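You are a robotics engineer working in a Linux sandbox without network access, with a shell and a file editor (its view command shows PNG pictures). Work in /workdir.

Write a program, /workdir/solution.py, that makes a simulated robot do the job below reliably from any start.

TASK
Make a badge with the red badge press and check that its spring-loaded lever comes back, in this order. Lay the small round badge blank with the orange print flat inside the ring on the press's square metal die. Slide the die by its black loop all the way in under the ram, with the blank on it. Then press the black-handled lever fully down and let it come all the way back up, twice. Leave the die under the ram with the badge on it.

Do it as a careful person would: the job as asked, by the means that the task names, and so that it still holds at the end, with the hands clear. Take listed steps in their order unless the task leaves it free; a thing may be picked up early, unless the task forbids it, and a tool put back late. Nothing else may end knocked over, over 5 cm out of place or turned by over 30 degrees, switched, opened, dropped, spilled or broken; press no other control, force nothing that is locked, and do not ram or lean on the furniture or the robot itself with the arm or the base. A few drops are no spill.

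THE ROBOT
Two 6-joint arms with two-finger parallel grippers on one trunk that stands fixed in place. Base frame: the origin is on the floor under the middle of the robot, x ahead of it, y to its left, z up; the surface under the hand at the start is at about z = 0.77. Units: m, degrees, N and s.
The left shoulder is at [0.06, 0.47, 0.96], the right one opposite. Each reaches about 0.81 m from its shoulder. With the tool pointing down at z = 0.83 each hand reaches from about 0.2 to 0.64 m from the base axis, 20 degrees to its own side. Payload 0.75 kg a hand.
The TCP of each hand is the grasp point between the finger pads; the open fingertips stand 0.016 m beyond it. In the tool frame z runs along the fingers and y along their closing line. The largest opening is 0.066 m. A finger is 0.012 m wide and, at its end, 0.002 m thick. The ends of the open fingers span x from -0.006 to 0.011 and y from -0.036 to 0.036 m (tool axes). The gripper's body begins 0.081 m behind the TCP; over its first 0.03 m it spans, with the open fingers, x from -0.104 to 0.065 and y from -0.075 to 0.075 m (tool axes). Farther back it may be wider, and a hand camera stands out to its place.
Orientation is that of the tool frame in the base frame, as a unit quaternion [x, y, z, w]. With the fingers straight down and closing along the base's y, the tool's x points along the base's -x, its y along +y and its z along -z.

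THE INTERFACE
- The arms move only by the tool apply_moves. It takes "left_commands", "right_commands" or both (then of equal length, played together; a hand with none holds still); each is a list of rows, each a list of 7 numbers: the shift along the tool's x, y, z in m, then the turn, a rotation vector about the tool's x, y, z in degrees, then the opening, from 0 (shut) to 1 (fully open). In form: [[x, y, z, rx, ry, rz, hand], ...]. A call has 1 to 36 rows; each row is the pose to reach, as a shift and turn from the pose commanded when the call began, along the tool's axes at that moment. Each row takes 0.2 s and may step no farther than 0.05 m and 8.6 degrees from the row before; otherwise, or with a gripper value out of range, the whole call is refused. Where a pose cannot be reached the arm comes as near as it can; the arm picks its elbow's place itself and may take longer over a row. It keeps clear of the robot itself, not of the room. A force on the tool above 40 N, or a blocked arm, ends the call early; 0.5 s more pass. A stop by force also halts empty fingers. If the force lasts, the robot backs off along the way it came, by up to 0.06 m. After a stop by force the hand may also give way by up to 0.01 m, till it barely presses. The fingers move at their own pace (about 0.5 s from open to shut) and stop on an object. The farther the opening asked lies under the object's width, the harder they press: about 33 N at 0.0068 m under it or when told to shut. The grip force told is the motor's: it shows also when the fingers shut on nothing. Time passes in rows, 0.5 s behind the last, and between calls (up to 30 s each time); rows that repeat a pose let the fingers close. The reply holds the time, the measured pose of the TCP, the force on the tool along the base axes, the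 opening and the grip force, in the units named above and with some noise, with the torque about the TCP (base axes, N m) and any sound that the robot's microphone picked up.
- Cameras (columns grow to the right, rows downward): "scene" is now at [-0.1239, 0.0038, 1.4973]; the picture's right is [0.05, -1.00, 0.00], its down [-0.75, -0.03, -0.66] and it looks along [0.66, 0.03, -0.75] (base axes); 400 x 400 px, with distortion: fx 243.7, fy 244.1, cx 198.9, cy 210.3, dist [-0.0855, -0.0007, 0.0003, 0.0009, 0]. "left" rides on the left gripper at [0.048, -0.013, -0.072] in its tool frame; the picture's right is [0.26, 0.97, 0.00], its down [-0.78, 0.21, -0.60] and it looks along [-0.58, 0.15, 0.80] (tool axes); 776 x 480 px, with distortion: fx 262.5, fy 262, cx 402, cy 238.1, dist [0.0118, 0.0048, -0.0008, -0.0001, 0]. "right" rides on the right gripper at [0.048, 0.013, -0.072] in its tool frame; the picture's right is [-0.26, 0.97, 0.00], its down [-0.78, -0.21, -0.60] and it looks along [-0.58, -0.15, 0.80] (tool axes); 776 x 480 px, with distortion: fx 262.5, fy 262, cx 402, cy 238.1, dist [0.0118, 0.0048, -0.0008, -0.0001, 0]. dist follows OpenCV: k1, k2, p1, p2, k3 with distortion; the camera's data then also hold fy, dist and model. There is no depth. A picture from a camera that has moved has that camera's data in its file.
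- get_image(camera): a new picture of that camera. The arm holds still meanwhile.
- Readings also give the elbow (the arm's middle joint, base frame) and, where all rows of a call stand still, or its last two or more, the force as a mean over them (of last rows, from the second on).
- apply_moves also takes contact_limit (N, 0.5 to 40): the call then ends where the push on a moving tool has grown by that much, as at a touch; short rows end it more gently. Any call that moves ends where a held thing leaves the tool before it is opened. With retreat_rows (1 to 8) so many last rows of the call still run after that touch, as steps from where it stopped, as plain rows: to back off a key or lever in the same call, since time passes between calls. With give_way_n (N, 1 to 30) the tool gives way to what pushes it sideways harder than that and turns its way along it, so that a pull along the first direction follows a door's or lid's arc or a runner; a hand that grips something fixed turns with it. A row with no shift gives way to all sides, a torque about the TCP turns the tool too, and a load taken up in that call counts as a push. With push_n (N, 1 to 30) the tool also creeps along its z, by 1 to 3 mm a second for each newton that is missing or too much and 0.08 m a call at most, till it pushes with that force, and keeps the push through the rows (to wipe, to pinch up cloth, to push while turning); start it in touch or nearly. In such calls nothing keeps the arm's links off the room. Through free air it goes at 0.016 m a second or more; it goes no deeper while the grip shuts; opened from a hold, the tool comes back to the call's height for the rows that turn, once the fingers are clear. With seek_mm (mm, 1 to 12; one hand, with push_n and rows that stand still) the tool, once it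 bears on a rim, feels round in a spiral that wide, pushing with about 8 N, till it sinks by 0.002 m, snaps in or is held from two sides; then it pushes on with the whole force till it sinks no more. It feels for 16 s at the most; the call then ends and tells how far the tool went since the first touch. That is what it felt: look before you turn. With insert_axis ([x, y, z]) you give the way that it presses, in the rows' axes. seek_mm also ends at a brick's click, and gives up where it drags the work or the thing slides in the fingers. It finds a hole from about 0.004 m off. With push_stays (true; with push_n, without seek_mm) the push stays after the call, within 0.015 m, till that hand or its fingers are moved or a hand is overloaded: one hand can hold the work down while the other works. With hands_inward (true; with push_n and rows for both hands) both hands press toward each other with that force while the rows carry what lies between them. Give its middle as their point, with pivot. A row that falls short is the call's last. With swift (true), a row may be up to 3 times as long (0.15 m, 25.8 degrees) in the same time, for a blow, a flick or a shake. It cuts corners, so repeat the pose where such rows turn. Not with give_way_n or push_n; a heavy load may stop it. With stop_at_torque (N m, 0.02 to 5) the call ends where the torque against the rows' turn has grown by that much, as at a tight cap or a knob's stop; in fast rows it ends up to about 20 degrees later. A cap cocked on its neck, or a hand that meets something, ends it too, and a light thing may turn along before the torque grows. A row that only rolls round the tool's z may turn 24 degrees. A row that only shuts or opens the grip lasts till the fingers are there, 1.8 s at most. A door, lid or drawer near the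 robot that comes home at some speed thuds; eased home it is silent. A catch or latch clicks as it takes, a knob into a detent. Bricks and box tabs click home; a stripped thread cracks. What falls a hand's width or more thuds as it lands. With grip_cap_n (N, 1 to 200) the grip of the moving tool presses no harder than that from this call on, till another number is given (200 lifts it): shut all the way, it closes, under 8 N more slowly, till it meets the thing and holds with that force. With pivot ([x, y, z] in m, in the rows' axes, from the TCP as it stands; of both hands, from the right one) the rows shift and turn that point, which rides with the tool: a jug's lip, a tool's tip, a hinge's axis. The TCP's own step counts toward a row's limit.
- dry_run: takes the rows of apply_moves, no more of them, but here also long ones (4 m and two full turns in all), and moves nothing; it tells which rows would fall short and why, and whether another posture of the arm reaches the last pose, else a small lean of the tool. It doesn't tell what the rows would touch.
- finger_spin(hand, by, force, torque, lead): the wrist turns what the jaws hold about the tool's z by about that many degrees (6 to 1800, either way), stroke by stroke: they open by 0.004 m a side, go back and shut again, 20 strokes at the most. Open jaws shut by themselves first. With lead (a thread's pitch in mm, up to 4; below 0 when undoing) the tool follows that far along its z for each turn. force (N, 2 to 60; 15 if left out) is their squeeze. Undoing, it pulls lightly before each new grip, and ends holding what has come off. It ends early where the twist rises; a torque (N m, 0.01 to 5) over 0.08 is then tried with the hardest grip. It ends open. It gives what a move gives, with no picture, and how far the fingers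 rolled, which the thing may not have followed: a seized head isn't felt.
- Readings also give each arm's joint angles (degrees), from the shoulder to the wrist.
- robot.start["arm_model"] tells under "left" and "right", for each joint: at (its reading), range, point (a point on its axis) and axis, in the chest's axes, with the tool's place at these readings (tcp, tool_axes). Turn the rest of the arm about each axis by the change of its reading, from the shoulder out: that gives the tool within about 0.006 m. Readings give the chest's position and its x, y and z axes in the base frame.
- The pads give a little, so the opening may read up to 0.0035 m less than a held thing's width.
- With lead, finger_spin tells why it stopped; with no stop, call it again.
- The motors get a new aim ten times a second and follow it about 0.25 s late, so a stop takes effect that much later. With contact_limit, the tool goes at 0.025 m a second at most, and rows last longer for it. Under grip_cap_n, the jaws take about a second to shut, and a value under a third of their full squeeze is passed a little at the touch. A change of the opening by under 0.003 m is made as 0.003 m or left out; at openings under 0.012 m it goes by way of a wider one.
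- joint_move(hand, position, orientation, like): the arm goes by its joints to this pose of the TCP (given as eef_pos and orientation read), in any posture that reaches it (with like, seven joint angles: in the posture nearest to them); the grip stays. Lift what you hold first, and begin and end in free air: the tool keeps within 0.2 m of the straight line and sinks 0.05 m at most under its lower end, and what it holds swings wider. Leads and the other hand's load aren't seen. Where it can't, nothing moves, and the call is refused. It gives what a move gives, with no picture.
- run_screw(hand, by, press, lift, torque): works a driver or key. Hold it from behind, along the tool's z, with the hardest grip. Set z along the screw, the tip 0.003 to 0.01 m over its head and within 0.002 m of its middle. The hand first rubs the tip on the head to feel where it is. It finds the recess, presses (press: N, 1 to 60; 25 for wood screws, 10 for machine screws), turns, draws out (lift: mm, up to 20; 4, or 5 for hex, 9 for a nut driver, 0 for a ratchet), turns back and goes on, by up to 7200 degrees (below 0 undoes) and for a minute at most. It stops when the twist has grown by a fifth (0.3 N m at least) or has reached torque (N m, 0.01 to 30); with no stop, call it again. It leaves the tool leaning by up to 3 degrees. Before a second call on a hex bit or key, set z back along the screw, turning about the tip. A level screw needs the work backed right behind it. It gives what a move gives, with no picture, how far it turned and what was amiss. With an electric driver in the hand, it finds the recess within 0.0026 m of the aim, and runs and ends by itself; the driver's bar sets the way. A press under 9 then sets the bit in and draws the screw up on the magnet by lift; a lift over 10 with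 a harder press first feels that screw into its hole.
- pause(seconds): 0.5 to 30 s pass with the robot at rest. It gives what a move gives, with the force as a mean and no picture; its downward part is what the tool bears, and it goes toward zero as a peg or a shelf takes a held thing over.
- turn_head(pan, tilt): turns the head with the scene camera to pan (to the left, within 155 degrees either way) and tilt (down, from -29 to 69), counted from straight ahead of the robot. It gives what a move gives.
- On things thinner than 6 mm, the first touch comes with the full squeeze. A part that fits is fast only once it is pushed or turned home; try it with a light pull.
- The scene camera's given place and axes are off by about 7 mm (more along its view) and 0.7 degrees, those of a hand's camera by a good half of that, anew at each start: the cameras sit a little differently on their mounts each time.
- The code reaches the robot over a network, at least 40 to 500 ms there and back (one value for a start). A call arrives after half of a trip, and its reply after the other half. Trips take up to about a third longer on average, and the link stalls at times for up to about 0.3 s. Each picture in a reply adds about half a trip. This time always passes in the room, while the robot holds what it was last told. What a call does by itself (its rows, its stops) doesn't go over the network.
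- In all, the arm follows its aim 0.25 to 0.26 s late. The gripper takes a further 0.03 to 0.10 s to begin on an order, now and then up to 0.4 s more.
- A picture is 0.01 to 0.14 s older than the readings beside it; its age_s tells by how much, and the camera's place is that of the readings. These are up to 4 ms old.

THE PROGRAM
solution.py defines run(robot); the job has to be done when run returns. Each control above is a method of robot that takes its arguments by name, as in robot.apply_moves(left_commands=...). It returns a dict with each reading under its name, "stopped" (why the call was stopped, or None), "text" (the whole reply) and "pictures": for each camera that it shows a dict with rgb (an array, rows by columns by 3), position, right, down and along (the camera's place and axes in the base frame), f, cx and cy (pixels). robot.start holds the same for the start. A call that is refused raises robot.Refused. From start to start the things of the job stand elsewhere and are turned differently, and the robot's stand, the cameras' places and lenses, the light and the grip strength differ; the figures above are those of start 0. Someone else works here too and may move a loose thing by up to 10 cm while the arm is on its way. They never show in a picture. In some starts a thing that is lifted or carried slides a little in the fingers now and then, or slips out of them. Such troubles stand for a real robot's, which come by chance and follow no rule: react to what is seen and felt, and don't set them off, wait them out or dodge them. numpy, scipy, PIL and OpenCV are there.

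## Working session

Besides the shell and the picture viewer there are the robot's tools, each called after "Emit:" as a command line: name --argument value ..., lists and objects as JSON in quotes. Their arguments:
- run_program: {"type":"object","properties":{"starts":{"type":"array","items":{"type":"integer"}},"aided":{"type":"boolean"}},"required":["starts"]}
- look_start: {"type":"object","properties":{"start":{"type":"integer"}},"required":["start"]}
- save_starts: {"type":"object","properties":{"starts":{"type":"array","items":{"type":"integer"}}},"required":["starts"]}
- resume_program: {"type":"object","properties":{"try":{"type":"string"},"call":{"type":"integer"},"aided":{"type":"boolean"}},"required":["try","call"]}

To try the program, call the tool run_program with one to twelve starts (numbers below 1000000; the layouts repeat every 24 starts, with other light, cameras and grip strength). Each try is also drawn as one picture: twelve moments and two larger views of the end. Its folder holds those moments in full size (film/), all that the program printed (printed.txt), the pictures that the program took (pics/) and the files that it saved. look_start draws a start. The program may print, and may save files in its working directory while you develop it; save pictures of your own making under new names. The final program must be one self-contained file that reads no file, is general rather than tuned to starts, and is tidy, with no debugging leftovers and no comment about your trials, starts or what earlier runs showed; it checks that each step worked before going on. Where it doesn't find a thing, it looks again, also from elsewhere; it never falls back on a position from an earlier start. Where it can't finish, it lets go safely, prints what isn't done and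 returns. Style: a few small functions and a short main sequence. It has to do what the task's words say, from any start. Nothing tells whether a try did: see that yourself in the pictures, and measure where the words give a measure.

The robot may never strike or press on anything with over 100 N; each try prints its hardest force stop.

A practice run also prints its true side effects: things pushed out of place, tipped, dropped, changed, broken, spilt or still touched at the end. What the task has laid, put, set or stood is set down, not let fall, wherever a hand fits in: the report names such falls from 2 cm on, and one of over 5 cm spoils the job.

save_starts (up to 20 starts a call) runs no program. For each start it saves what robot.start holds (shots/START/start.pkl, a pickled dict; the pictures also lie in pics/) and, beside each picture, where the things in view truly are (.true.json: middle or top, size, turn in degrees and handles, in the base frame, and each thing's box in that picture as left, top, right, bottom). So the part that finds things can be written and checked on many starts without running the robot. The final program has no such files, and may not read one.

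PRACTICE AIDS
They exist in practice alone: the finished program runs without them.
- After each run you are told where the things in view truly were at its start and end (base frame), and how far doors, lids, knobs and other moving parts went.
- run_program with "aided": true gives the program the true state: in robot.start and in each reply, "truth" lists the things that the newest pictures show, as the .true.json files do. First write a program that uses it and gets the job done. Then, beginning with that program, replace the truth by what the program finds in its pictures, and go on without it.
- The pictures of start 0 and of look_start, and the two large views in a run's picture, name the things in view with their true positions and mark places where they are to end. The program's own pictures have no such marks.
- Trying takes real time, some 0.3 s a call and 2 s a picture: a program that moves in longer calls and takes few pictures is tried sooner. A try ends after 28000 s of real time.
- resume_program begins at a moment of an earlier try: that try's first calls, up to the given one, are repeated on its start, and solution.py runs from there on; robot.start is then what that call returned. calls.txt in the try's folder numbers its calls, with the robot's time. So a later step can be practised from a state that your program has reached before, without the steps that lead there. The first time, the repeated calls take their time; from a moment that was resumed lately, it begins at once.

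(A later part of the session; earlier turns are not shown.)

View /workdir/m0.png

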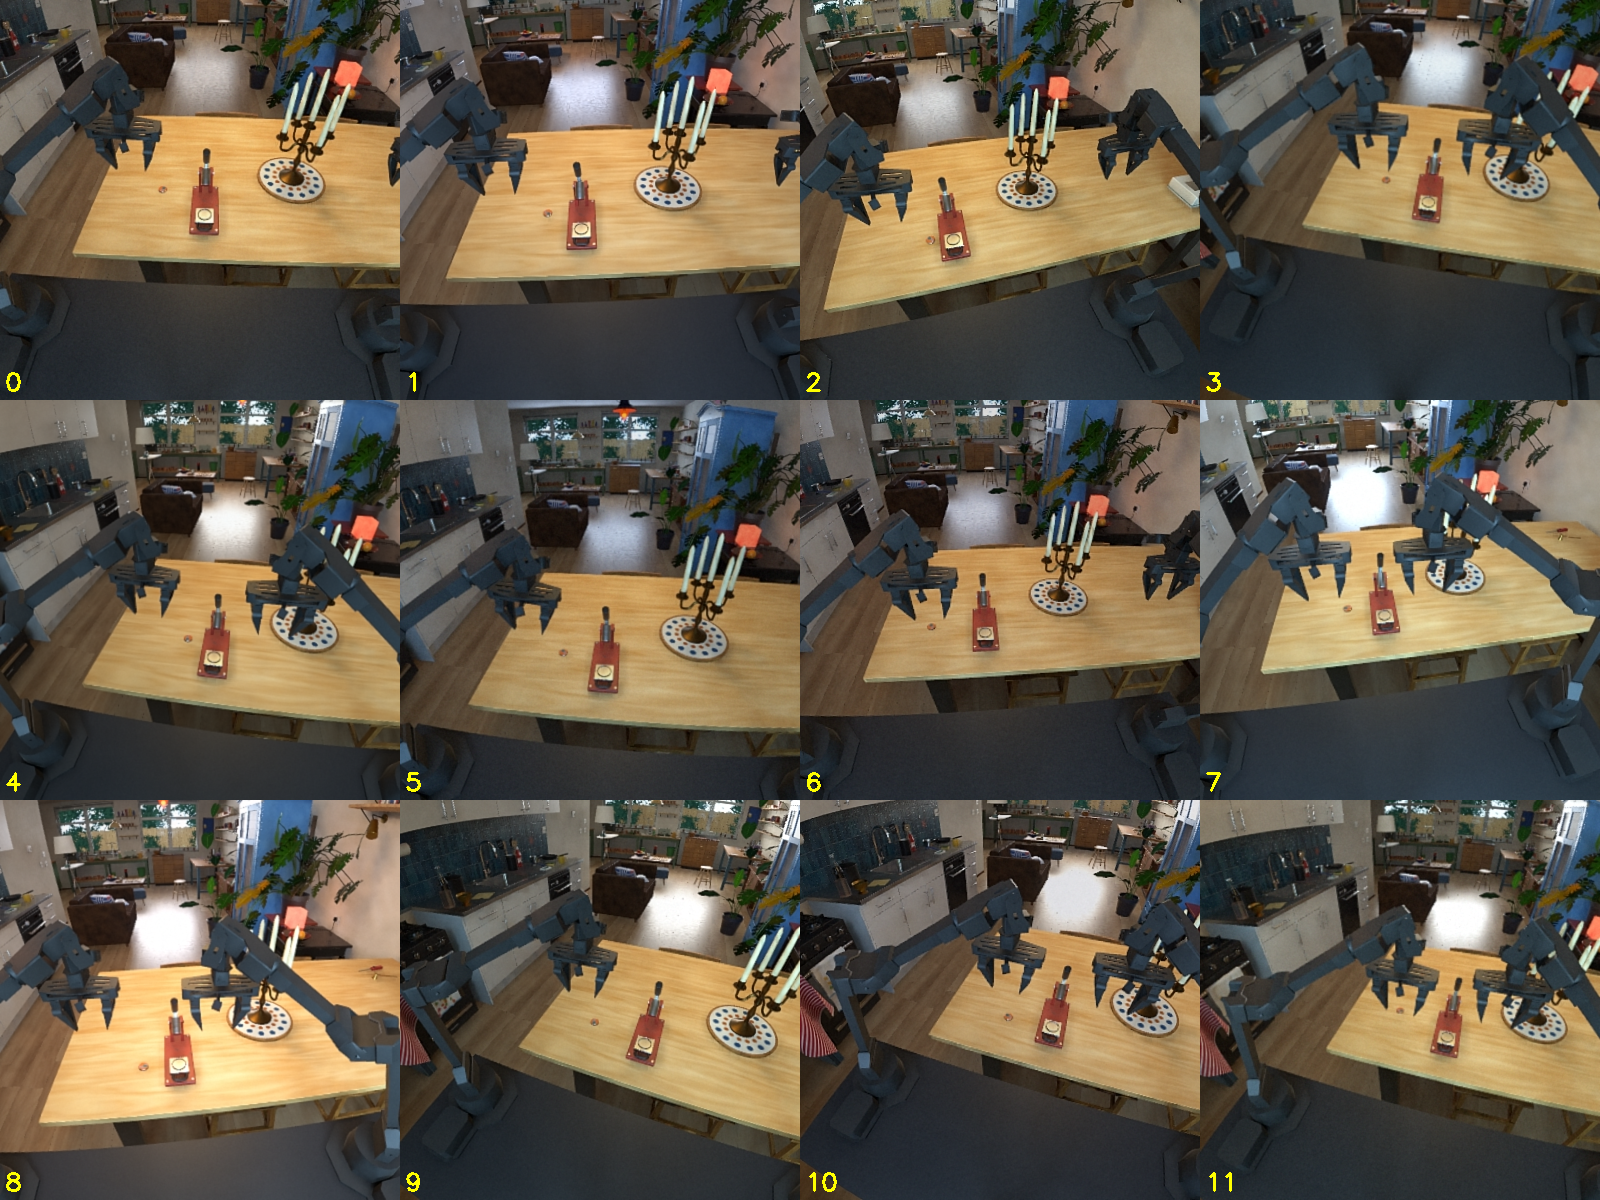

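View /workdir/m1.png

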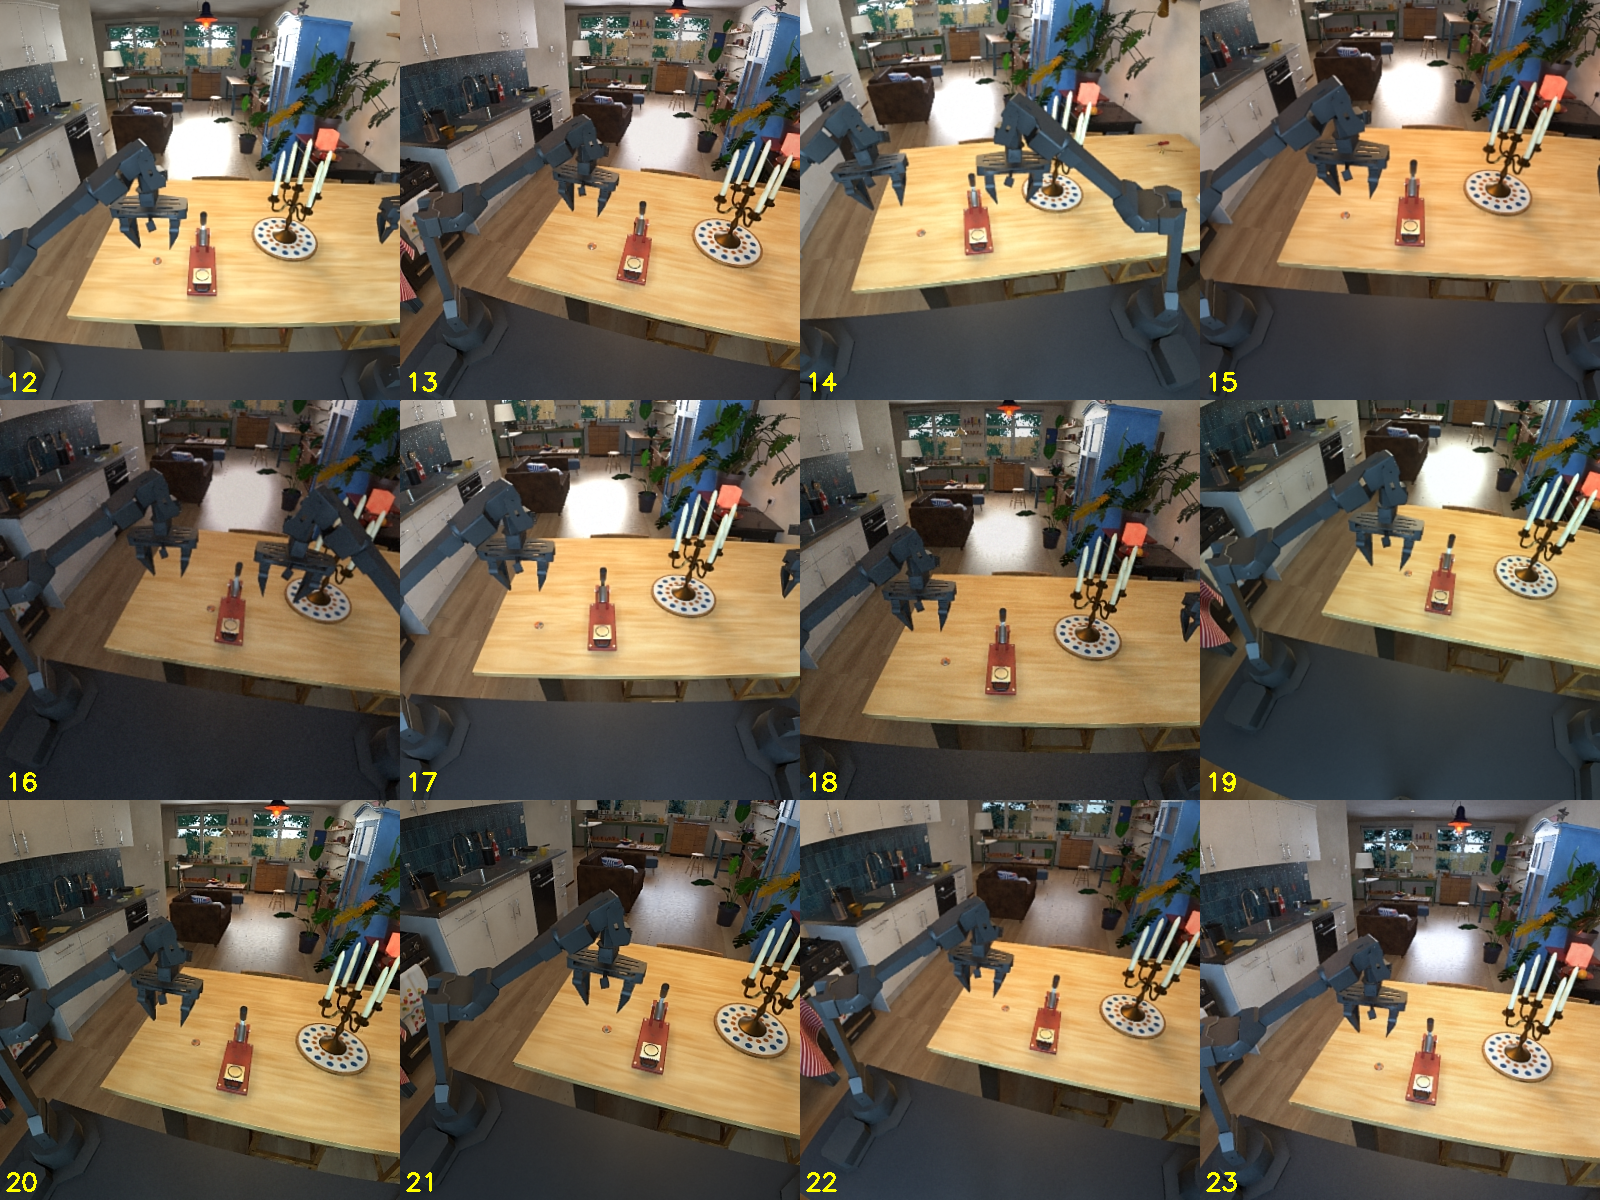

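```bash
cd /workdir; mkdir -p dev; cat > dev/lib0.py <<'E'
import numpy as np, cv2, pickle
from scipy.spatial.transform import Rotation as Rot
np.set_printoptions(precision=4, suppress=True, linewidth=200)
def frame(az, tilt, roll=0):
    """tool z leans by tilt from straight down toward azimuth az"""
    return (Rot.from_euler('z', az, degrees=True)*Rot.from_euler('y', 180-tilt, degrees=True)*Rot.from_euler('z', roll, degrees=True))
LOG=[]
def note(tag,r):
    LOG.append((tag,r))
    print('==',tag); print(r['text'])
E
cat > solution.py <<'E'
import numpy as np, cv2, pickle
from scipy.spatial.transform import Rotation as Rot
np.set_printoptions(precision=4, suppress=True, linewidth=200)
def frame(az, tilt, roll=0):
    return (Rot.from_euler('z', az, degrees=True)*Rot.from_euler('y', 180-tilt, degrees=True)*Rot.from_euler('z', roll, degrees=True))
LOG=[]
def note(tag,r):
    LOG.append((tag,r))
    print('==',tag, list(r.keys()), list(r.get('pictures',{}).keys())); print(r['text'])
def run(robot):
    print([a for a in dir(robot) if not a.startswith('_')])
    print(robot.start.get('truth'))
    def go(hand,p,R):
        try:
            note('jm %s %s'%(p,R.as_quat()),robot.joint_move(hand=hand,position=list(p),orientation=list(R.as_quat())))
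        except robot.Refused as e:
            print('refused',e); return
        note('img',robot.get_image(camera=hand))
    go('left',(0.40,0.05,0.98),frame(-10,0))
    go('left',(0.40,0.0,0.90),frame(0,15))
    note('img',robot.get_image(camera='scene'))
    go('left',(0.42,0.15,0.92),frame(-45,25))
    go('left',(0.53,0.16,0.90),frame(-90,35))
    go('right',(0.40,-0.20,0.95),frame(30,30))
    note('img',robot.get_image(camera='scene'))
    note('mv',robot.apply_moves(left_commands=[[0,0,-0.01,0,0,0,0.0]]*4))
    note('dry',robot.dry_run(left_commands=[[0,0,0.2,0,0,0,0.0]]))
    pickle.dump(LOG,open('log.pkl','wb'))
E
```

```text
(no output)
```

Emit:
run_program --starts '[0]' --aided true

```text
start 0: the program ran to its end; ended at 12 s after 14 calls; force stops 0; side effects: badge press die was not taken as far as it goes; picture: runs/003_start0/film.png
truly, at the start (base frame, m): badge blank middle [0.634, 0.186, 0.774], turned -56.0 degrees; badge die top [0.47, 0.0, 0.806], turned -90.0 degrees; badge die middle [0.464, 0.0, 0.798], slid to 0.0 (shut 0.0, open 0.095); badge press lever middle [0.559, 0.0, 0.955], turned to -0.0 degrees (shut 0.0, open 60.0); taper candle middle [0.633, -0.405, 1.103], turned 90.0 degrees; taper candle middle [0.73, -0.39, 1.148], turned 90.0 degrees; taper candle middle [0.744, -0.487, 1.103], turned 90.0 degrees
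truly, at the end (base frame, m): badge blank middle [0.634, 0.186, 0.774], turned -56.0 degrees; badge die top [0.47, 0.0, 0.806], turned -90.0 degrees; badge die middle [0.464, 0.0, 0.798], slid to 0.0 (shut 0.0, open 0.095); badge press lever middle [0.559, 0.0, 0.955], turned to -0.0 degrees (shut 0.0, open 60.0); badge press middle [0.525, 0.0, 0.832], turned -90.0 degrees; taper candle middle [0.633, -0.405, 1.103], turned 90.0 degrees; taper candle middle [0.715, -0.293, 1.103], turned 90.0 degrees; candelabra middle [0.73, -0.39, 0.925], turned 90.0 degrees; tiled trivet middle [0.73, -0.39, 0.776], turned 90.0 degrees; taper candle middle [0.73, -0.39, 1.148], turned 90.0 degrees
truly, parts that move: badge die slides from 0 (shut) to 95 (open) mm: 0 at the start, 0 to 0 on the way, 0 at the end; badge press lever turns from 0 (shut) to 60 (open) degrees: -0 at the start, -0 to -0 on the way, -0 at the end
, 'right_joint angles', 'right_elbow', 'chest position', 'chest axes', 'head pan, tilt', 'truth', 'pictures'] []
time_s: 9.7
left_eef_pos: [0.5265, 0.1609, 0.8921]
left_orientation: [0.673, 0.678, -0.213, 0.206]
left_ft_force: [-15.2, 4.5, 1.0]
left_wrist_torque: [0.1, -0.33, 0.16]
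left_finger_gap: 0.066
left_grasp_force: 0.1
left_joint angles: [22.7, 36.7, 0.0, 74.3, 37.0, 60.4, -83.2]
left_elbow: [0.27, 0.3819, 1.1651]
right_eef_pos: [0.4003, -0.2022, 0.9488]
right_orientation: [-0.249, 0.935, 0.065, 0.246]
right_ft_force: [0.9, 0.8, 5.5]
right_wrist_torque: [-0.22, 0.33, -0.07]
right_finger_gap: 0.066
right_grasp_force: 0.2
right_joint angles: [40.7, 1.7, 0.0, 115.2, -9.4, 34.5, 17.2]
right_elbow: [0.1118, -0.4249, 1.2579]
chest position: [0.0, -0.0, 0.9602]
chest axes: [[1.0, 0.0, 0.0], [0.0, 1.0, 0.0], [0.0, 0.0, 1.0]]
head pan, tilt: [2.6, 49.0]
== img ['stopped', 'text', 'taken', 'truth', 'pictures'] ['right']
taken
== img ['stopped', 'text', 'taken', 'truth', 'pictures'] ['scene']
taken
== mv ['stopped', 'text', 'time_s', 'left_eef_pos', 'left_orientation', 'left_ft_force', 'left_mean force', 'left_wrist_torque', 'left_finger_gap', 'left_grasp_force', 'left_joint angles', 'left_elbow', 'right_eef_pos', 'right_orientation', 'right_ft_force', 'right_mean force', 'right_wrist_torque', 'right_finger_gap', 'right_grasp_force', 'right_joint angles', 'right_elbow', "left joints allow a turn about the tool's z of", 'chest position', 'chest axes', 'head pan, tilt', 'truth', 'pictures'] []
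time_s: 11.6
left_eef_pos: [0.5265, 0.1651, 0.8928]
left_orientation: [0.673, 0.678, -0.216, 0.2]
left_ft_force: [-3.6, -0.3, -1.6]
left_mean force: [-4.9, 1.17, -2.18]
left_wrist_torque: [-0.15, -0.3, 0.25]
left_finger_gap: 0.0
left_grasp_force: 25.7
left_joint angles: [22.3, 36.9, 0.0, 73.9, 36.8, 61.5, -83.1]
left_elbow: [0.271, 0.384, 1.164]
right_eef_pos: [0.4001, -0.2021, 0.9479]
right_orientation: [-0.249, 0.934, 0.066, 0.246]
right_ft_force: [1.0, -0.7, 6.4]
right_mean force: [1.47, -0.16, 6.22]
right_wrist_torque: [-0.26, 0.27, -0.05]
right_finger_gap: 0.066
right_grasp_force: 0.1
right_joint angles: [40.7, 1.7, 0.0, 115.3, -9.4, 34.4, 17.2]
right_elbow: [0.1118, -0.4249, 1.2579]
left joints allow a turn about the tool's z of: [90.0, -250.0]
chest position: [0.0, -0.0, 0.9602]
chest axes: [[1.0, 0.0, 0.0], [0.0, 1.0, 0.0], [0.0, 0.0, 1.0]]
head pan, tilt: [2.6, 49.0]
== dry ['stopped', 'text', 'every row is in reach', 'truth', 'pictures'] []
every row is in reach
```

```bash
cd /workdir; ls -R runs/003_start0; cat runs/003_start0/calls.txt; grep -v '^right\|^chest\|^head' runs/003_start0/printed.txt | cut -c1-250 | head -90
```

```text
runs/003_start0:
calls.txt
film
film.png
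log.pkl
pics
printed.txt
solution.py

runs/003_start0/film:
00_0s.png
01_0s.png
02_3s.png
03_3s.png
04_3s.png
05_10s.png
06_10s.png
07_10s.png
08_10s.png
09_10s.png
10_12s.png
11_12s.png

runs/003_start0/pics:
000_left.json
000_left.png
000_right.json
000_right.png
000_scene.json
000_scene.png
002_left.json
002_left.png
004_left.json
004_left.png
005_scene.json
005_scene.png
007_left.json
007_left.png
009_left.json
009_left.png
012_right.json
012_right.png
013_scene.json
013_scene.png
1 1.4 s joint_move
2 1.6 s get_image
3 2.9 s joint_move
4 3.0 s get_image
5 3.3 s get_image
6 5.2 s joint_move
7 5.3 s get_image
8 7.2 s joint_move
9 7.3 s get_image
10 9.7 s joint_move
11 9.8 s get_image
12 10.1 s get_image
13 11.6 s apply_moves
14 11.7 s dry_run
['Refused', 'start']
[{'name': 'badge blank', 'centre': [0.634, 0.186, 0.774], 'size': [0.038, 0.038, 0.007], 'yaw': -56.0, 'tilt': 0, 'foot_top_z': [0.77, 0.777]}, {'name': 'badge die', 'top': [0.47, 0.0, 0.806], 'size': [0.044, 0.044], 'yaw': -90.0}, {'name': 'badge di
== jm (0.4, 0.05, 0.98) [ 0.0872  0.9962 -0.      0.    ] ['stopped', 'text', 'time_s', 'left_eef_pos', 'left_orientation', 'left_ft_force', 'left_wrist_torque', 'left_finger_gap', 'left_grasp_force', 'left_joint angles', 'left_elbow', 'right_eef_pos
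time_s: 1.4
left_eef_pos: [0.3987, 0.0532, 0.973]
left_orientation: [0.081, 0.997, 0.01, -0.01]
left_ft_force: [-15.4, 18.5, -5.3]
left_wrist_torque: [0.25, 0.33, 0.04]
left_finger_gap: 0.066
left_grasp_force: 0.0
left_joint angles: [50.9, 41.6, 0.0, 43.0, 0.1, 97.0, 41.5]
left_elbow: [0.214, 0.281, 1.145]
== img ['stopped', 'text', 'taken', 'truth', 'pictures'] ['left']
taken
== jm (0.4, 0.0, 0.9) [0.     0.9914 0.     0.1305] ['stopped', 'text', 'time_s', 'left_eef_pos', 'left_orientation', 'left_ft_force', 'left_wrist_torque', 'left_finger_gap', 'left_grasp_force', 'left_joint angles', 'left_elbow', 'right_eef_pos', 'ri
time_s: 2.9
left_eef_pos: [0.3992, 0.002, 0.8953]
left_orientation: [0.002, 0.992, 0.003, 0.125]
left_ft_force: [3.2, -4.9, 4.7]
left_wrist_torque: [0.28, 0.29, 0.06]
left_finger_gap: 0.066
left_grasp_force: 0.1
left_joint angles: [58.3, 45.1, 0.0, 52.7, -12.7, 75.2, 60.5]
left_elbow: [0.194, 0.2541, 1.1299]
== img ['stopped', 'text', 'taken', 'truth', 'pictures'] ['left']
taken
== img ['stopped', 'text', 'taken', 'truth', 'pictures'] ['scene']
taken
== jm (0.42, 0.15, 0.92) [ 0.3736  0.902  -0.0828  0.2   ] ['stopped', 'text', 'time_s', 'left_eef_pos', 'left_orientation', 'left_ft_force', 'left_wrist_torque', 'left_finger_gap', 'left_grasp_force', 'left_joint angles', 'left_elbow', 'right_eef_po
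time_s: 5.2
left_eef_pos: [0.4178, 0.1503, 0.9008]
left_orientation: [0.374, 0.907, -0.075, 0.178]
left_ft_force: [12.1, -11.2, -3.0]
left_wrist_torque: [0.36, 0.27, -0.09]
left_finger_gap: 0.066
left_grasp_force: 0.1
left_joint angles: [41.1, 16.3, 0.0, 102.6, 2.5, 38.8, -5.4]
left_elbow: [0.1672, 0.377, 1.2309]
== img ['stopped', 'text', 'taken', 'truth', 'pictures'] ['left']
taken
== jm (0.53, 0.16, 0.9) [ 0.6744  0.6744 -0.2126  0.2126] ['stopped', 'text', 'time_s', 'left_eef_pos', 'left_orientation', 'left_ft_force', 'left_wrist_torque', 'left_finger_gap', 'left_grasp_force', 'left_joint angles', 'left_elbow', 'right_eef_pos
time_s: 7.2
left_eef_pos: [0.5261, 0.1613, 0.8917]
left_orientation: [0.673, 0.678, -0.212, 0.205]
left_ft_force: [-18.0, 4.8, -0.5]
left_wrist_torque: [0.07, -0.42, 0.21]
left_finger_gap: 0.066
left_grasp_force: 0.0
left_joint angles: [22.8, 36.7, 0.0, 74.4, 36.9, 60.4, -83.1]
left_elbow: [0.2691, 0.382, 1.165]
== img ['stopped', 'text', 'taken', 'truth', 'pictures'] ['left']
taken
== jm (0.4, -0.2, 0.95) [-0.25   0.933  0.067  0.25 ] ['stopped', 'text', 'time_s', 'left_eef_pos', 'left_orientation', 'left_ft_force', 'left_wrist_torque', 'left_finger_gap', 'left_grasp_force', 'left_joint angles', 'left_elbow', 'right_eef_pos', '
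time_s: 9.7
left_eef_pos: [0.5265, 0.1609, 0.8921]
left_orientation: [0.673, 0.678, -0.213, 0.206]
left_ft_force: [-15.2, 4.5, 1.0]
left_wrist_torque: [0.1, -0.33, 0.16]
left_finger_gap: 0.066
left_grasp_force: 0.1
left_joint angles: [22.7, 36.7, 0.0, 74.3, 37.0, 60.4, -83.2]
left_elbow: [0.27, 0.3819, 1.1651]
== img ['stopped', 'text', 'taken', 'truth', 'pictures'] ['right']
taken
== img ['stopped', 'text', 'taken', 'truth', 'pictures'] ['scene']
taken
== mv ['stopped', 'text', 'time_s', 'left_eef_pos', 'left_orientation', 'left_ft_force', 'left_mean force', 'left_wrist_torque', 'left_finger_gap', 'left_grasp_force', 'left_joint angles', 'left_elbow', 'right_eef_pos', 'right_orientation', 'right_ft
time_s: 11.6
left_eef_pos: [0.5265, 0.1651, 0.8928]
left_orientation: [0.673, 0.678, -0.216, 0.2]
left_ft_force: [-3.6, -0.3, -1.6]
left_mean force: [-4.9, 1.17, -2.18]
left_wrist_torque: [-0.15, -0.3, 0.25]
left_finger_gap: 0.0
left_grasp_force: 25.7
left_joint angles: [22.3, 36.9, 0.0, 73.9, 36.8, 61.5, -83.1]
left_elbow: [0.271, 0.384, 1.164]
left joints allow a turn about the tool's z of: [90.0, -250.0]
== dry ['stopped', 'text', 'every row is in reach', 'truth', 'pictures'] []
every row is in reach
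```

View /workdir/runs/003_start0/film.png

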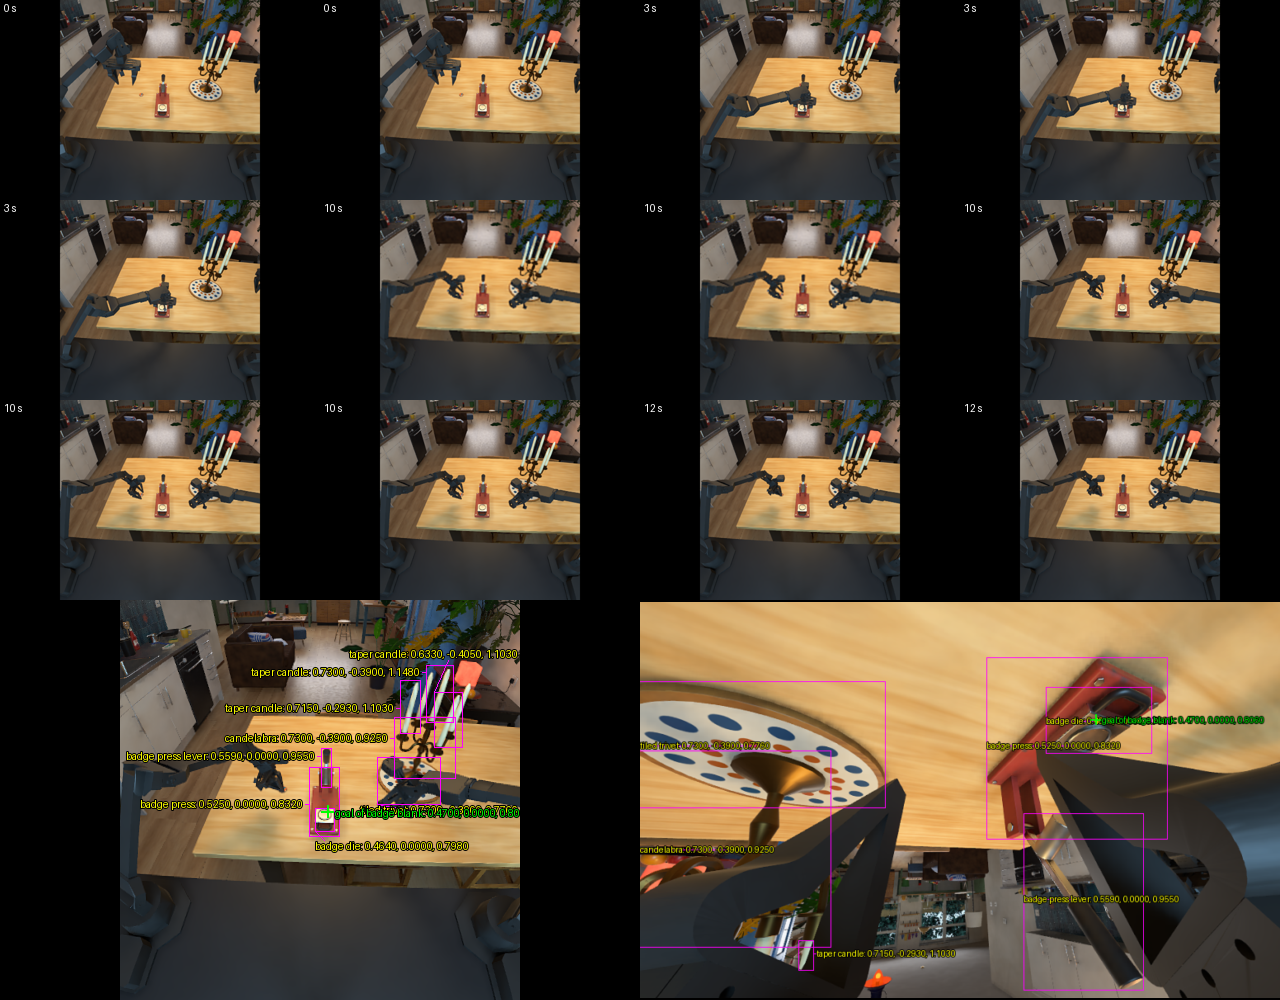

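```bash
cd /workdir; cat > dev/mont.py <<'E'
import sys,cv2,numpy as np
out=sys.argv[1]; cols=int(sys.argv[2]); fs=sys.argv[3:]
ims=[]
for f in fs:
    im=cv2.imread(f)
    if im.shape[1]==776: im=im[::-1,::-1].copy()
    else:
        im=cv2.resize(im,(480,480)); im=np.pad(im,((0,0),(0,296),(0,0)))
    cv2.putText(im,f.split('/')[-1]+' '+f.split('/')[-3],(5,20),0,0.6,(0,255,255),2)
    ims.append(im)
while len(ims)%cols: ims.append(ims[0]*0)
cv2.imwrite(out,np.vstack([np.hstack(ims[i:i+cols]) for i in range(0,len(ims),cols)]))
E
python3 dev/mont.py m.png 2 runs/003_start0/pics/00{2,4,7,9}_left.png
```

```text
(no output)
```

View /workdir/m.png

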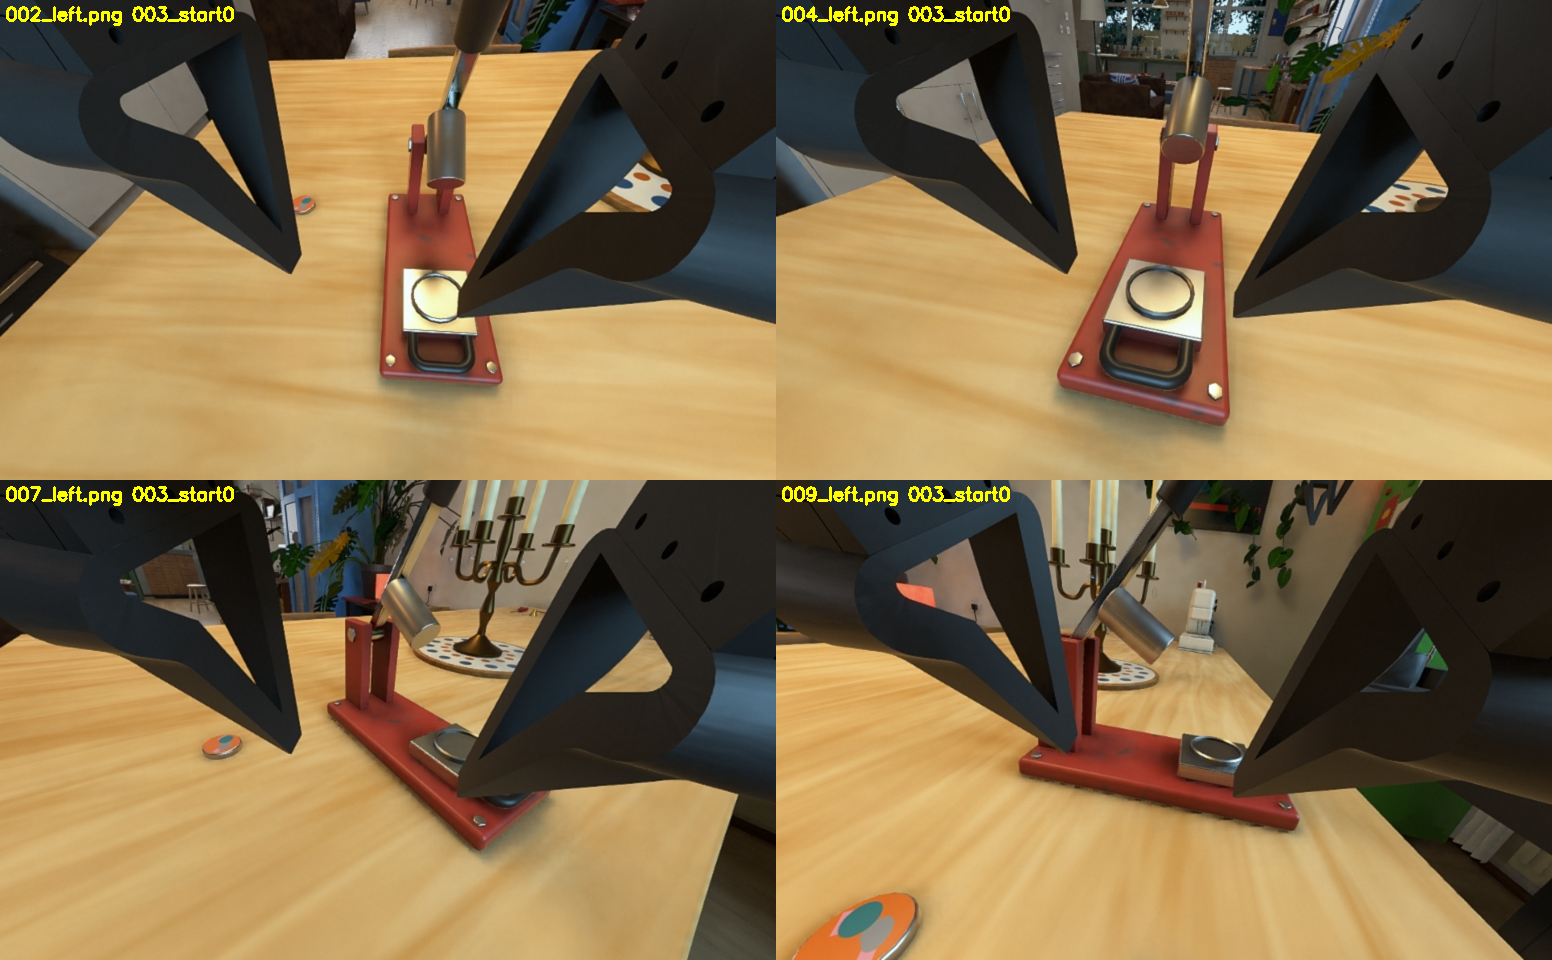

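```bash
cd /workdir; cat > dev/crop.py <<'E'
import sys,cv2,numpy as np
# crop.py out file x0 y0 x1 y1 scale  (coordinates in the upright picture for hand cameras)
out,f=sys.argv[1:3]; x0,y0,x1,y1,s=map(int,sys.argv[3:8])
im=cv2.imread(f)
if im.shape[1]==776: im=im[::-1,::-1].copy()
c=cv2.resize(im[y0:y1,x0:x1],None,fx=s,fy=s,interpolation=cv2.INTER_CUBIC)
for x in range((x0//20+1)*20,x1,20):
    cv2.line(c,(int((x-x0+.5)*s),0),(int((x-x0+.5)*s),8),(0,255,0),1); cv2.putText(c,str(x),(int((x-x0)*s)-10,20),0,0.4,(0,255,0),1)
for y in range((y0//20+1)*20,y1,20):
    cv2.line(c,(0,int((y-y0+.5)*s)),(8,int((y-y0+.5)*s)),(0,255,0),1); cv2.putText(c,str(y),(10,int((y-y0)*s)+5),0,0.4,(0,255,0),1)
cv2.imwrite(out,c)
E
python3 dev/crop.py c1.png runs/003_start0/pics/004_left.png 270 190 480 440 5; python3 dev/crop.py c2.png runs/003_start0/pics/009_left.png 230 0 540 360 4
```

```text
(no output)
```

View /workdir/c1.png

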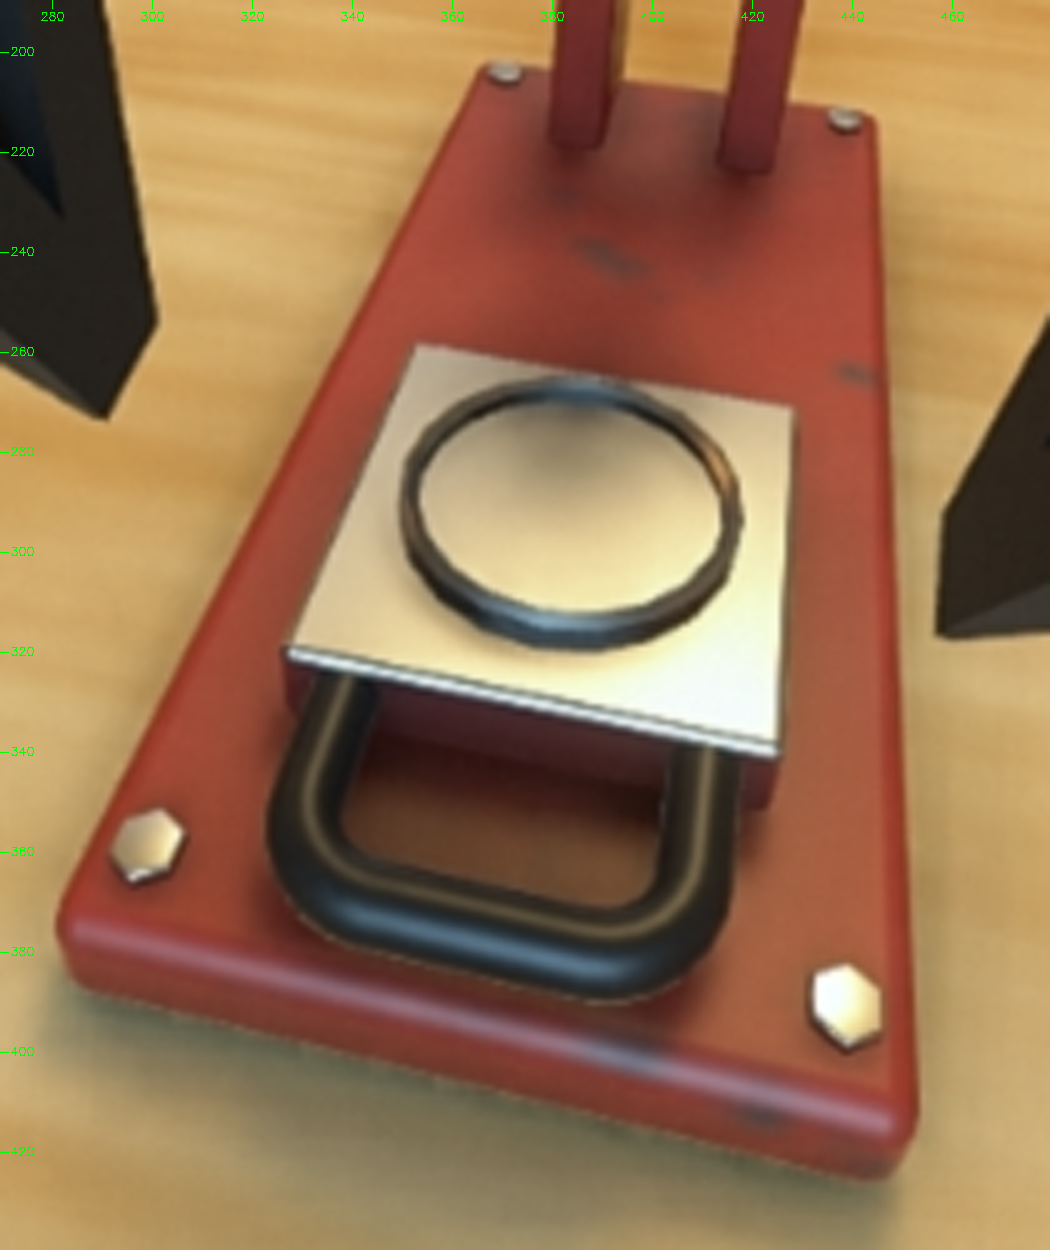

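View /workdir/c2.png

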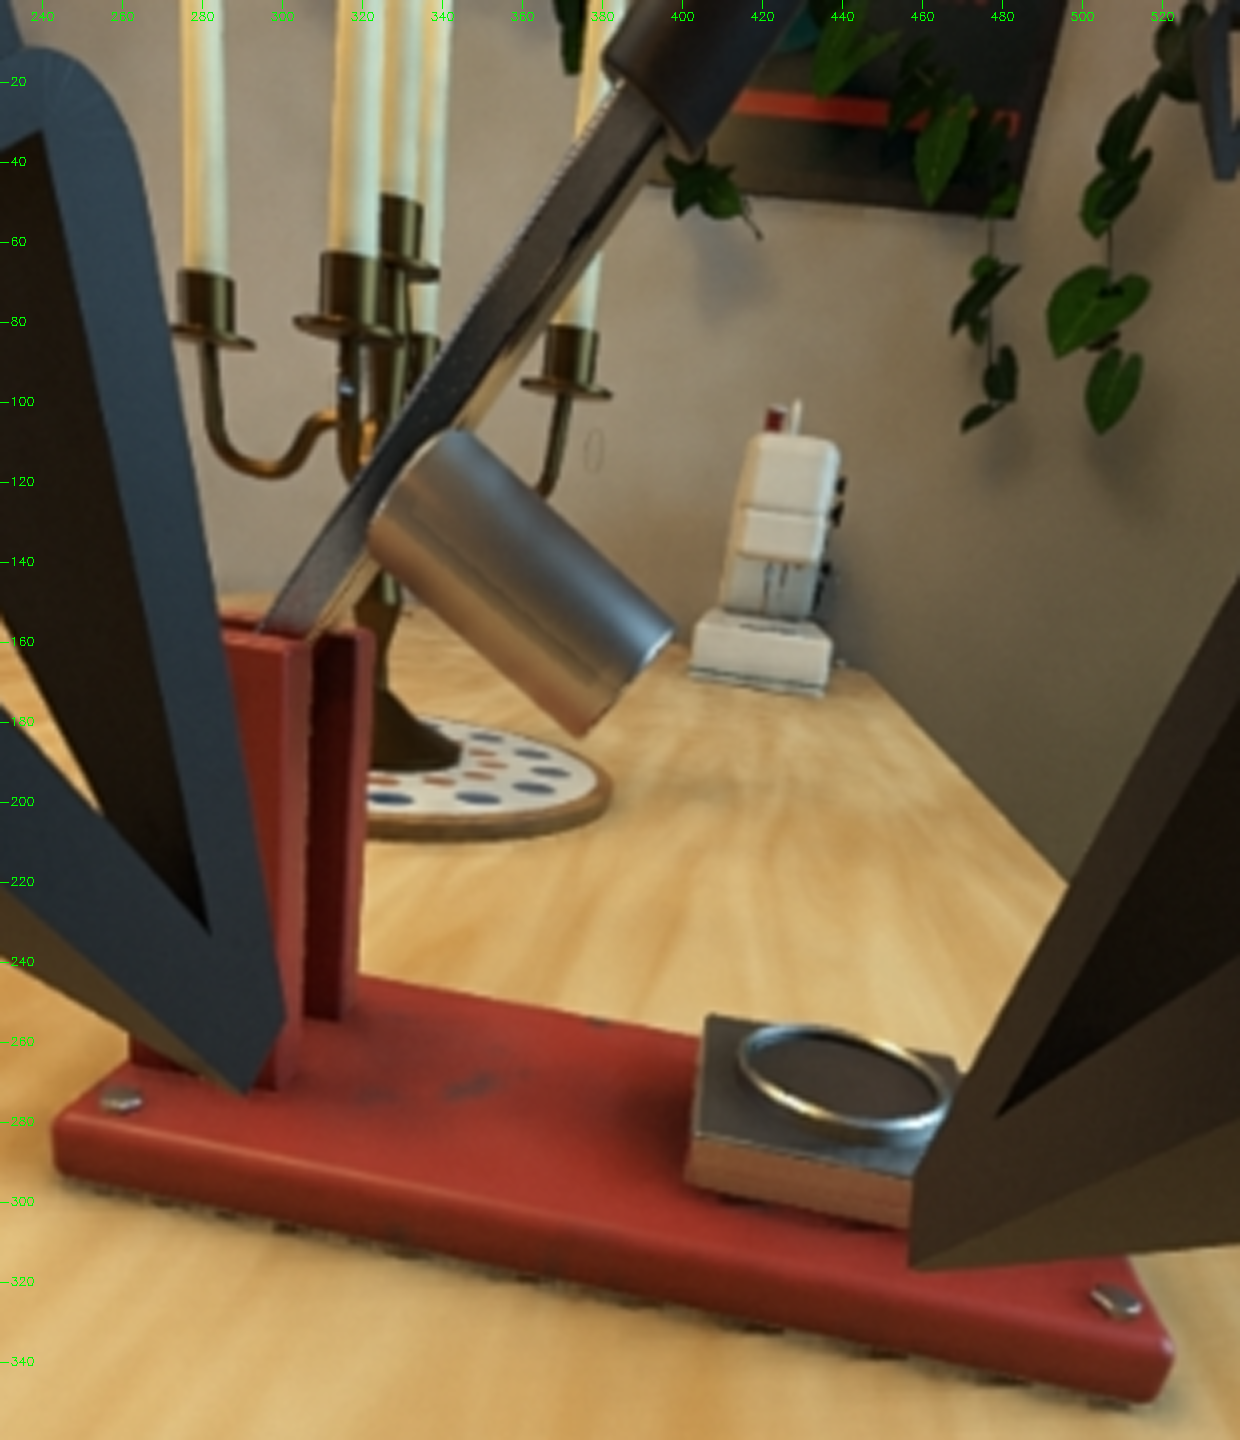

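```bash
cd /workdir; cat > dev/lib0.py <<'E'
import numpy as np, cv2, pickle
from scipy.spatial.transform import Rotation as Rot
np.set_printoptions(precision=4, suppress=True, linewidth=200)
def frame(az, tilt, roll=0):
    return (Rot.from_euler('z', az, degrees=True)*Rot.from_euler('y', 180-tilt, degrees=True)*Rot.from_euler('z', roll, degrees=True))
def mk(p,R):
    T=np.eye(4); T[:3,:3]=R.as_matrix() if hasattr(R,'as_matrix') else R; T[:3,3]=p; return T
class Kin:
    def __init__(s,start,hand):
        m=start['arm_model'][hand]; ix=[0,1,3,4,5,6]
        c=np.array(start['chest position'])
        s.q0=np.radians(np.array(m['at'])[ix]); s.pt=np.array(m['point'])[ix]+c
        s.ax=np.array(m['axis'])[ix]; s.ax/=np.linalg.norm(s.ax,axis=1)[:,None]
        s.rng=np.radians(np.array(m['range'])[ix])
        s.T0=mk(np.array(m['tcp'])+c,Rot.from_matrix(np.array(m['tool_axes']).T))
    def fk(s,q,jac=False):
        T=np.eye(4); P=[];A=[]
        for i in range(6):
            P.append(T[:3,:3]@s.pt[i]+T[:3,3]); A.append(T[:3,:3]@s.ax[i])
            R=Rot.from_rotvec(s.ax[i]*(q[i]-s.q0[i])).as_matrix()
            T=T@mk(s.pt[i]-R@s.pt[i],R)
        T=T@s.T0
        if jac: return T,np.array([np.r_[np.cross(a,T[:3,3]-p),a] for a,p in zip(A,P)]).T
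        return T
    def ik(s,G,q):
        q=np.array(q,float)
        for _ in range(60):
            T,J=s.fk(q,True)
            e=np.r_[G[:3,3]-T[:3,3],Rot.from_matrix(G[:3,:3]@T[:3,:3].T).as_rotvec()]
            if np.abs(e).max()<1e-7: break
            d=np.linalg.solve(J.T@J+1e-6*np.eye(6),J.T@e)
            q+=d*min(1,0.3/np.abs(d).max())
        return q
def meas(r,hand): return mk(r[hand+'_eef_pos'],Rot.from_quat(r[hand+'_orientation']))
def joints(r,hand): return np.radians(np.array(r[hand+'_joint angles'])[[0,1,3,4,5,6]])
def row(A,B,g):
    D=np.linalg.inv(A)@B
    return [*map(float,D[:3,3]),*map(float,Rot.from_matrix(D[:3,:3]).as_rotvec(degrees=True)),float(g)]
E
cat dev/lib0.py > solution.py; cat >> solution.py <<'E'
LOG=[]
def run(robot):
    K=Kin(robot.start,'left'); st={}
    def pic(c):
        r=robot.get_image(camera=c); LOG.append(('pic',c,r))
    def go(hand,p,R):
        try:
            r=robot.joint_move(hand=hand,position=list(p),orientation=list(R.as_quat()))
        except robot.Refused as e:
            print('refused',p,e); return
        st[hand]=mk(p,R); LOG.append(('jm',hand,st[hand],r)); st['r']=r
        print(hand,p,r[hand+'_eef_pos'],r[hand+'_joint angles'])
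    def mv(T,n=1,g=1,**kw):
        r=robot.apply_moves(left_commands=[row(st['left'],T,g)]*n,**kw); st['left']=T
        LOG.append(('mv','left',T,r)); st['r']=r
    go('left',(0.33,0.05,1.0),frame(0,0))
    go('right',(0.22,-0.16,1.0),frame(60,45)); pic('right')
    go('left',(0.33,0.05,1.0),frame(-90,0)); pic('right')
    go('left',(0.33,0.05,1.0),frame(-90,0,90+90)); pic('right')
    go('right',(0.30,-0.40,1.1),frame(0,0))
    go('left',(0.40,0.08,0.95),frame(-45,30,180)); pic('left')
    go('left',(0.44,0.03,0.87),frame(-45,25,180)); pic('left')
    go('left',(0.40,0.08,0.98),frame(-45,30,180))
    go('left',(0.40,0.08,0.98),frame(-45,20,0)); pic('left')
    go('left',(0.42,0.04,0.86),frame(-30,20,0)); pic('left')
    q0=K.ik(st['left'],joints(st['r'],'left'))
    for k,a in enumerate(list(np.arange(0.25,2.01,0.25))+list(np.arange(1.75,-2.01,-0.25))+list(np.arange(-1.75,0.01,0.25))):
        mv(K.fk(q0+np.radians(a)*np.array([1,-0.8,1,1,1,1])))
        if k%4==3: pic('left')
    pickle.dump(LOG,open('log.pkl','wb'))
E
```

```text
(no output)
```

Emit:
run_program --starts '[0]' --aided true

```text
start 0: the program ran to its end; ended at 54 s after 57 calls; force stops 0; side effects: badge press die was not taken as far as it goes; picture: runs/004_start0/film.png
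truly, at the start (base frame, m): badge blank middle [0.634, 0.186, 0.774], turned -56.0 degrees; badge die top [0.47, 0.0, 0.806], turned -90.0 degrees; badge die middle [0.464, 0.0, 0.798], slid to 0.0 (shut 0.0, open 0.095); badge press lever middle [0.559, 0.0, 0.955], turned to -0.0 degrees (shut 0.0, open 60.0); taper candle middle [0.633, -0.405, 1.103], turned 90.0 degrees; taper candle middle [0.73, -0.39, 1.148], turned 90.0 degrees; taper candle middle [0.744, -0.487, 1.103], turned 90.0 degrees
truly, at the end (base frame, m): badge blank middle [0.634, 0.186, 0.774], turned -56.0 degrees; badge die top [0.47, 0.0, 0.806], turned -90.0 degrees; badge die middle [0.464, 0.0, 0.798], slid to 0.0 (shut 0.0, open 0.095); badge press lever middle [0.559, 0.0, 0.955], turned to -0.0 degrees (shut 0.0, open 60.0); badge press middle [0.525, 0.0, 0.832], turned -90.0 degrees; taper candle middle [0.633, -0.405, 1.103], turned 90.0 degrees; taper candle middle [0.715, -0.293, 1.103], turned 90.0 degrees; taper candle middle [0.73, -0.39, 1.148], turned 90.0 degrees
truly, parts that move: badge die slides from 0 (shut) to 95 (open) mm: 0 at the start, 0 to 0 on the way, 0 at the end; badge press lever turns from 0 (shut) to 60 (open) degrees: -0 at the start, -0 to -0 on the way, -0 at the end
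left (0.33, 0.05, 1.0) [0.3303, 0.0527, 0.9958] [57.0, 29.8, 0.0, 59.3, 0.1, 92.0, 57.1]
right (0.22, -0.16, 1.0) [0.2211, -0.1609, 0.9918] [64.4, -22.9, 0.0, 137.0, -8.9, 23.0, 11.3]
left (0.33, 0.05, 1.0) [0.3304, 0.0513, 0.993] [57.2, 30.1, 0.0, 59.4, 0.0, 91.6, -32.3]
left (0.33, 0.05, 1.0) [0.3307, 0.0502, 0.9922] [57.2, 30.2, 0.0, 59.3, 0.0, 91.4, 146.8]
right (0.3, -0.4, 1.1) [0.2991, -0.4003, 1.0957] [16.3, -20.1, 0.0, 103.8, -0.1, 96.9, 15.9]
left (0.4, 0.08, 0.95) [0.3978, 0.0804, 0.9281] [50.0, 18.0, 0.0, 95.9, -3.9, 38.8, -172.2]
left (0.44, 0.03, 0.87) [0.436, 0.033, 0.8622] [50.0, 35.5, 0.0, 79.1, -3.0, 41.5, -173.5]
left (0.4, 0.08, 0.98) [0.4002, 0.0786, 0.96] [49.9, 16.2, 0.0, 92.3, -3.2, 43.5, -173.6]
left (0.4, 0.08, 0.98) [0.3976, 0.0809, 0.973] [49.7, 19.6, 0.0, 82.0, -1.8, 59.6, 4.8]
left (0.42, 0.04, 0.86) [0.4172, 0.046, 0.8524] [52.5, 35.8, 0.0, 79.1, -9.6, 48.5, 28.0]
```

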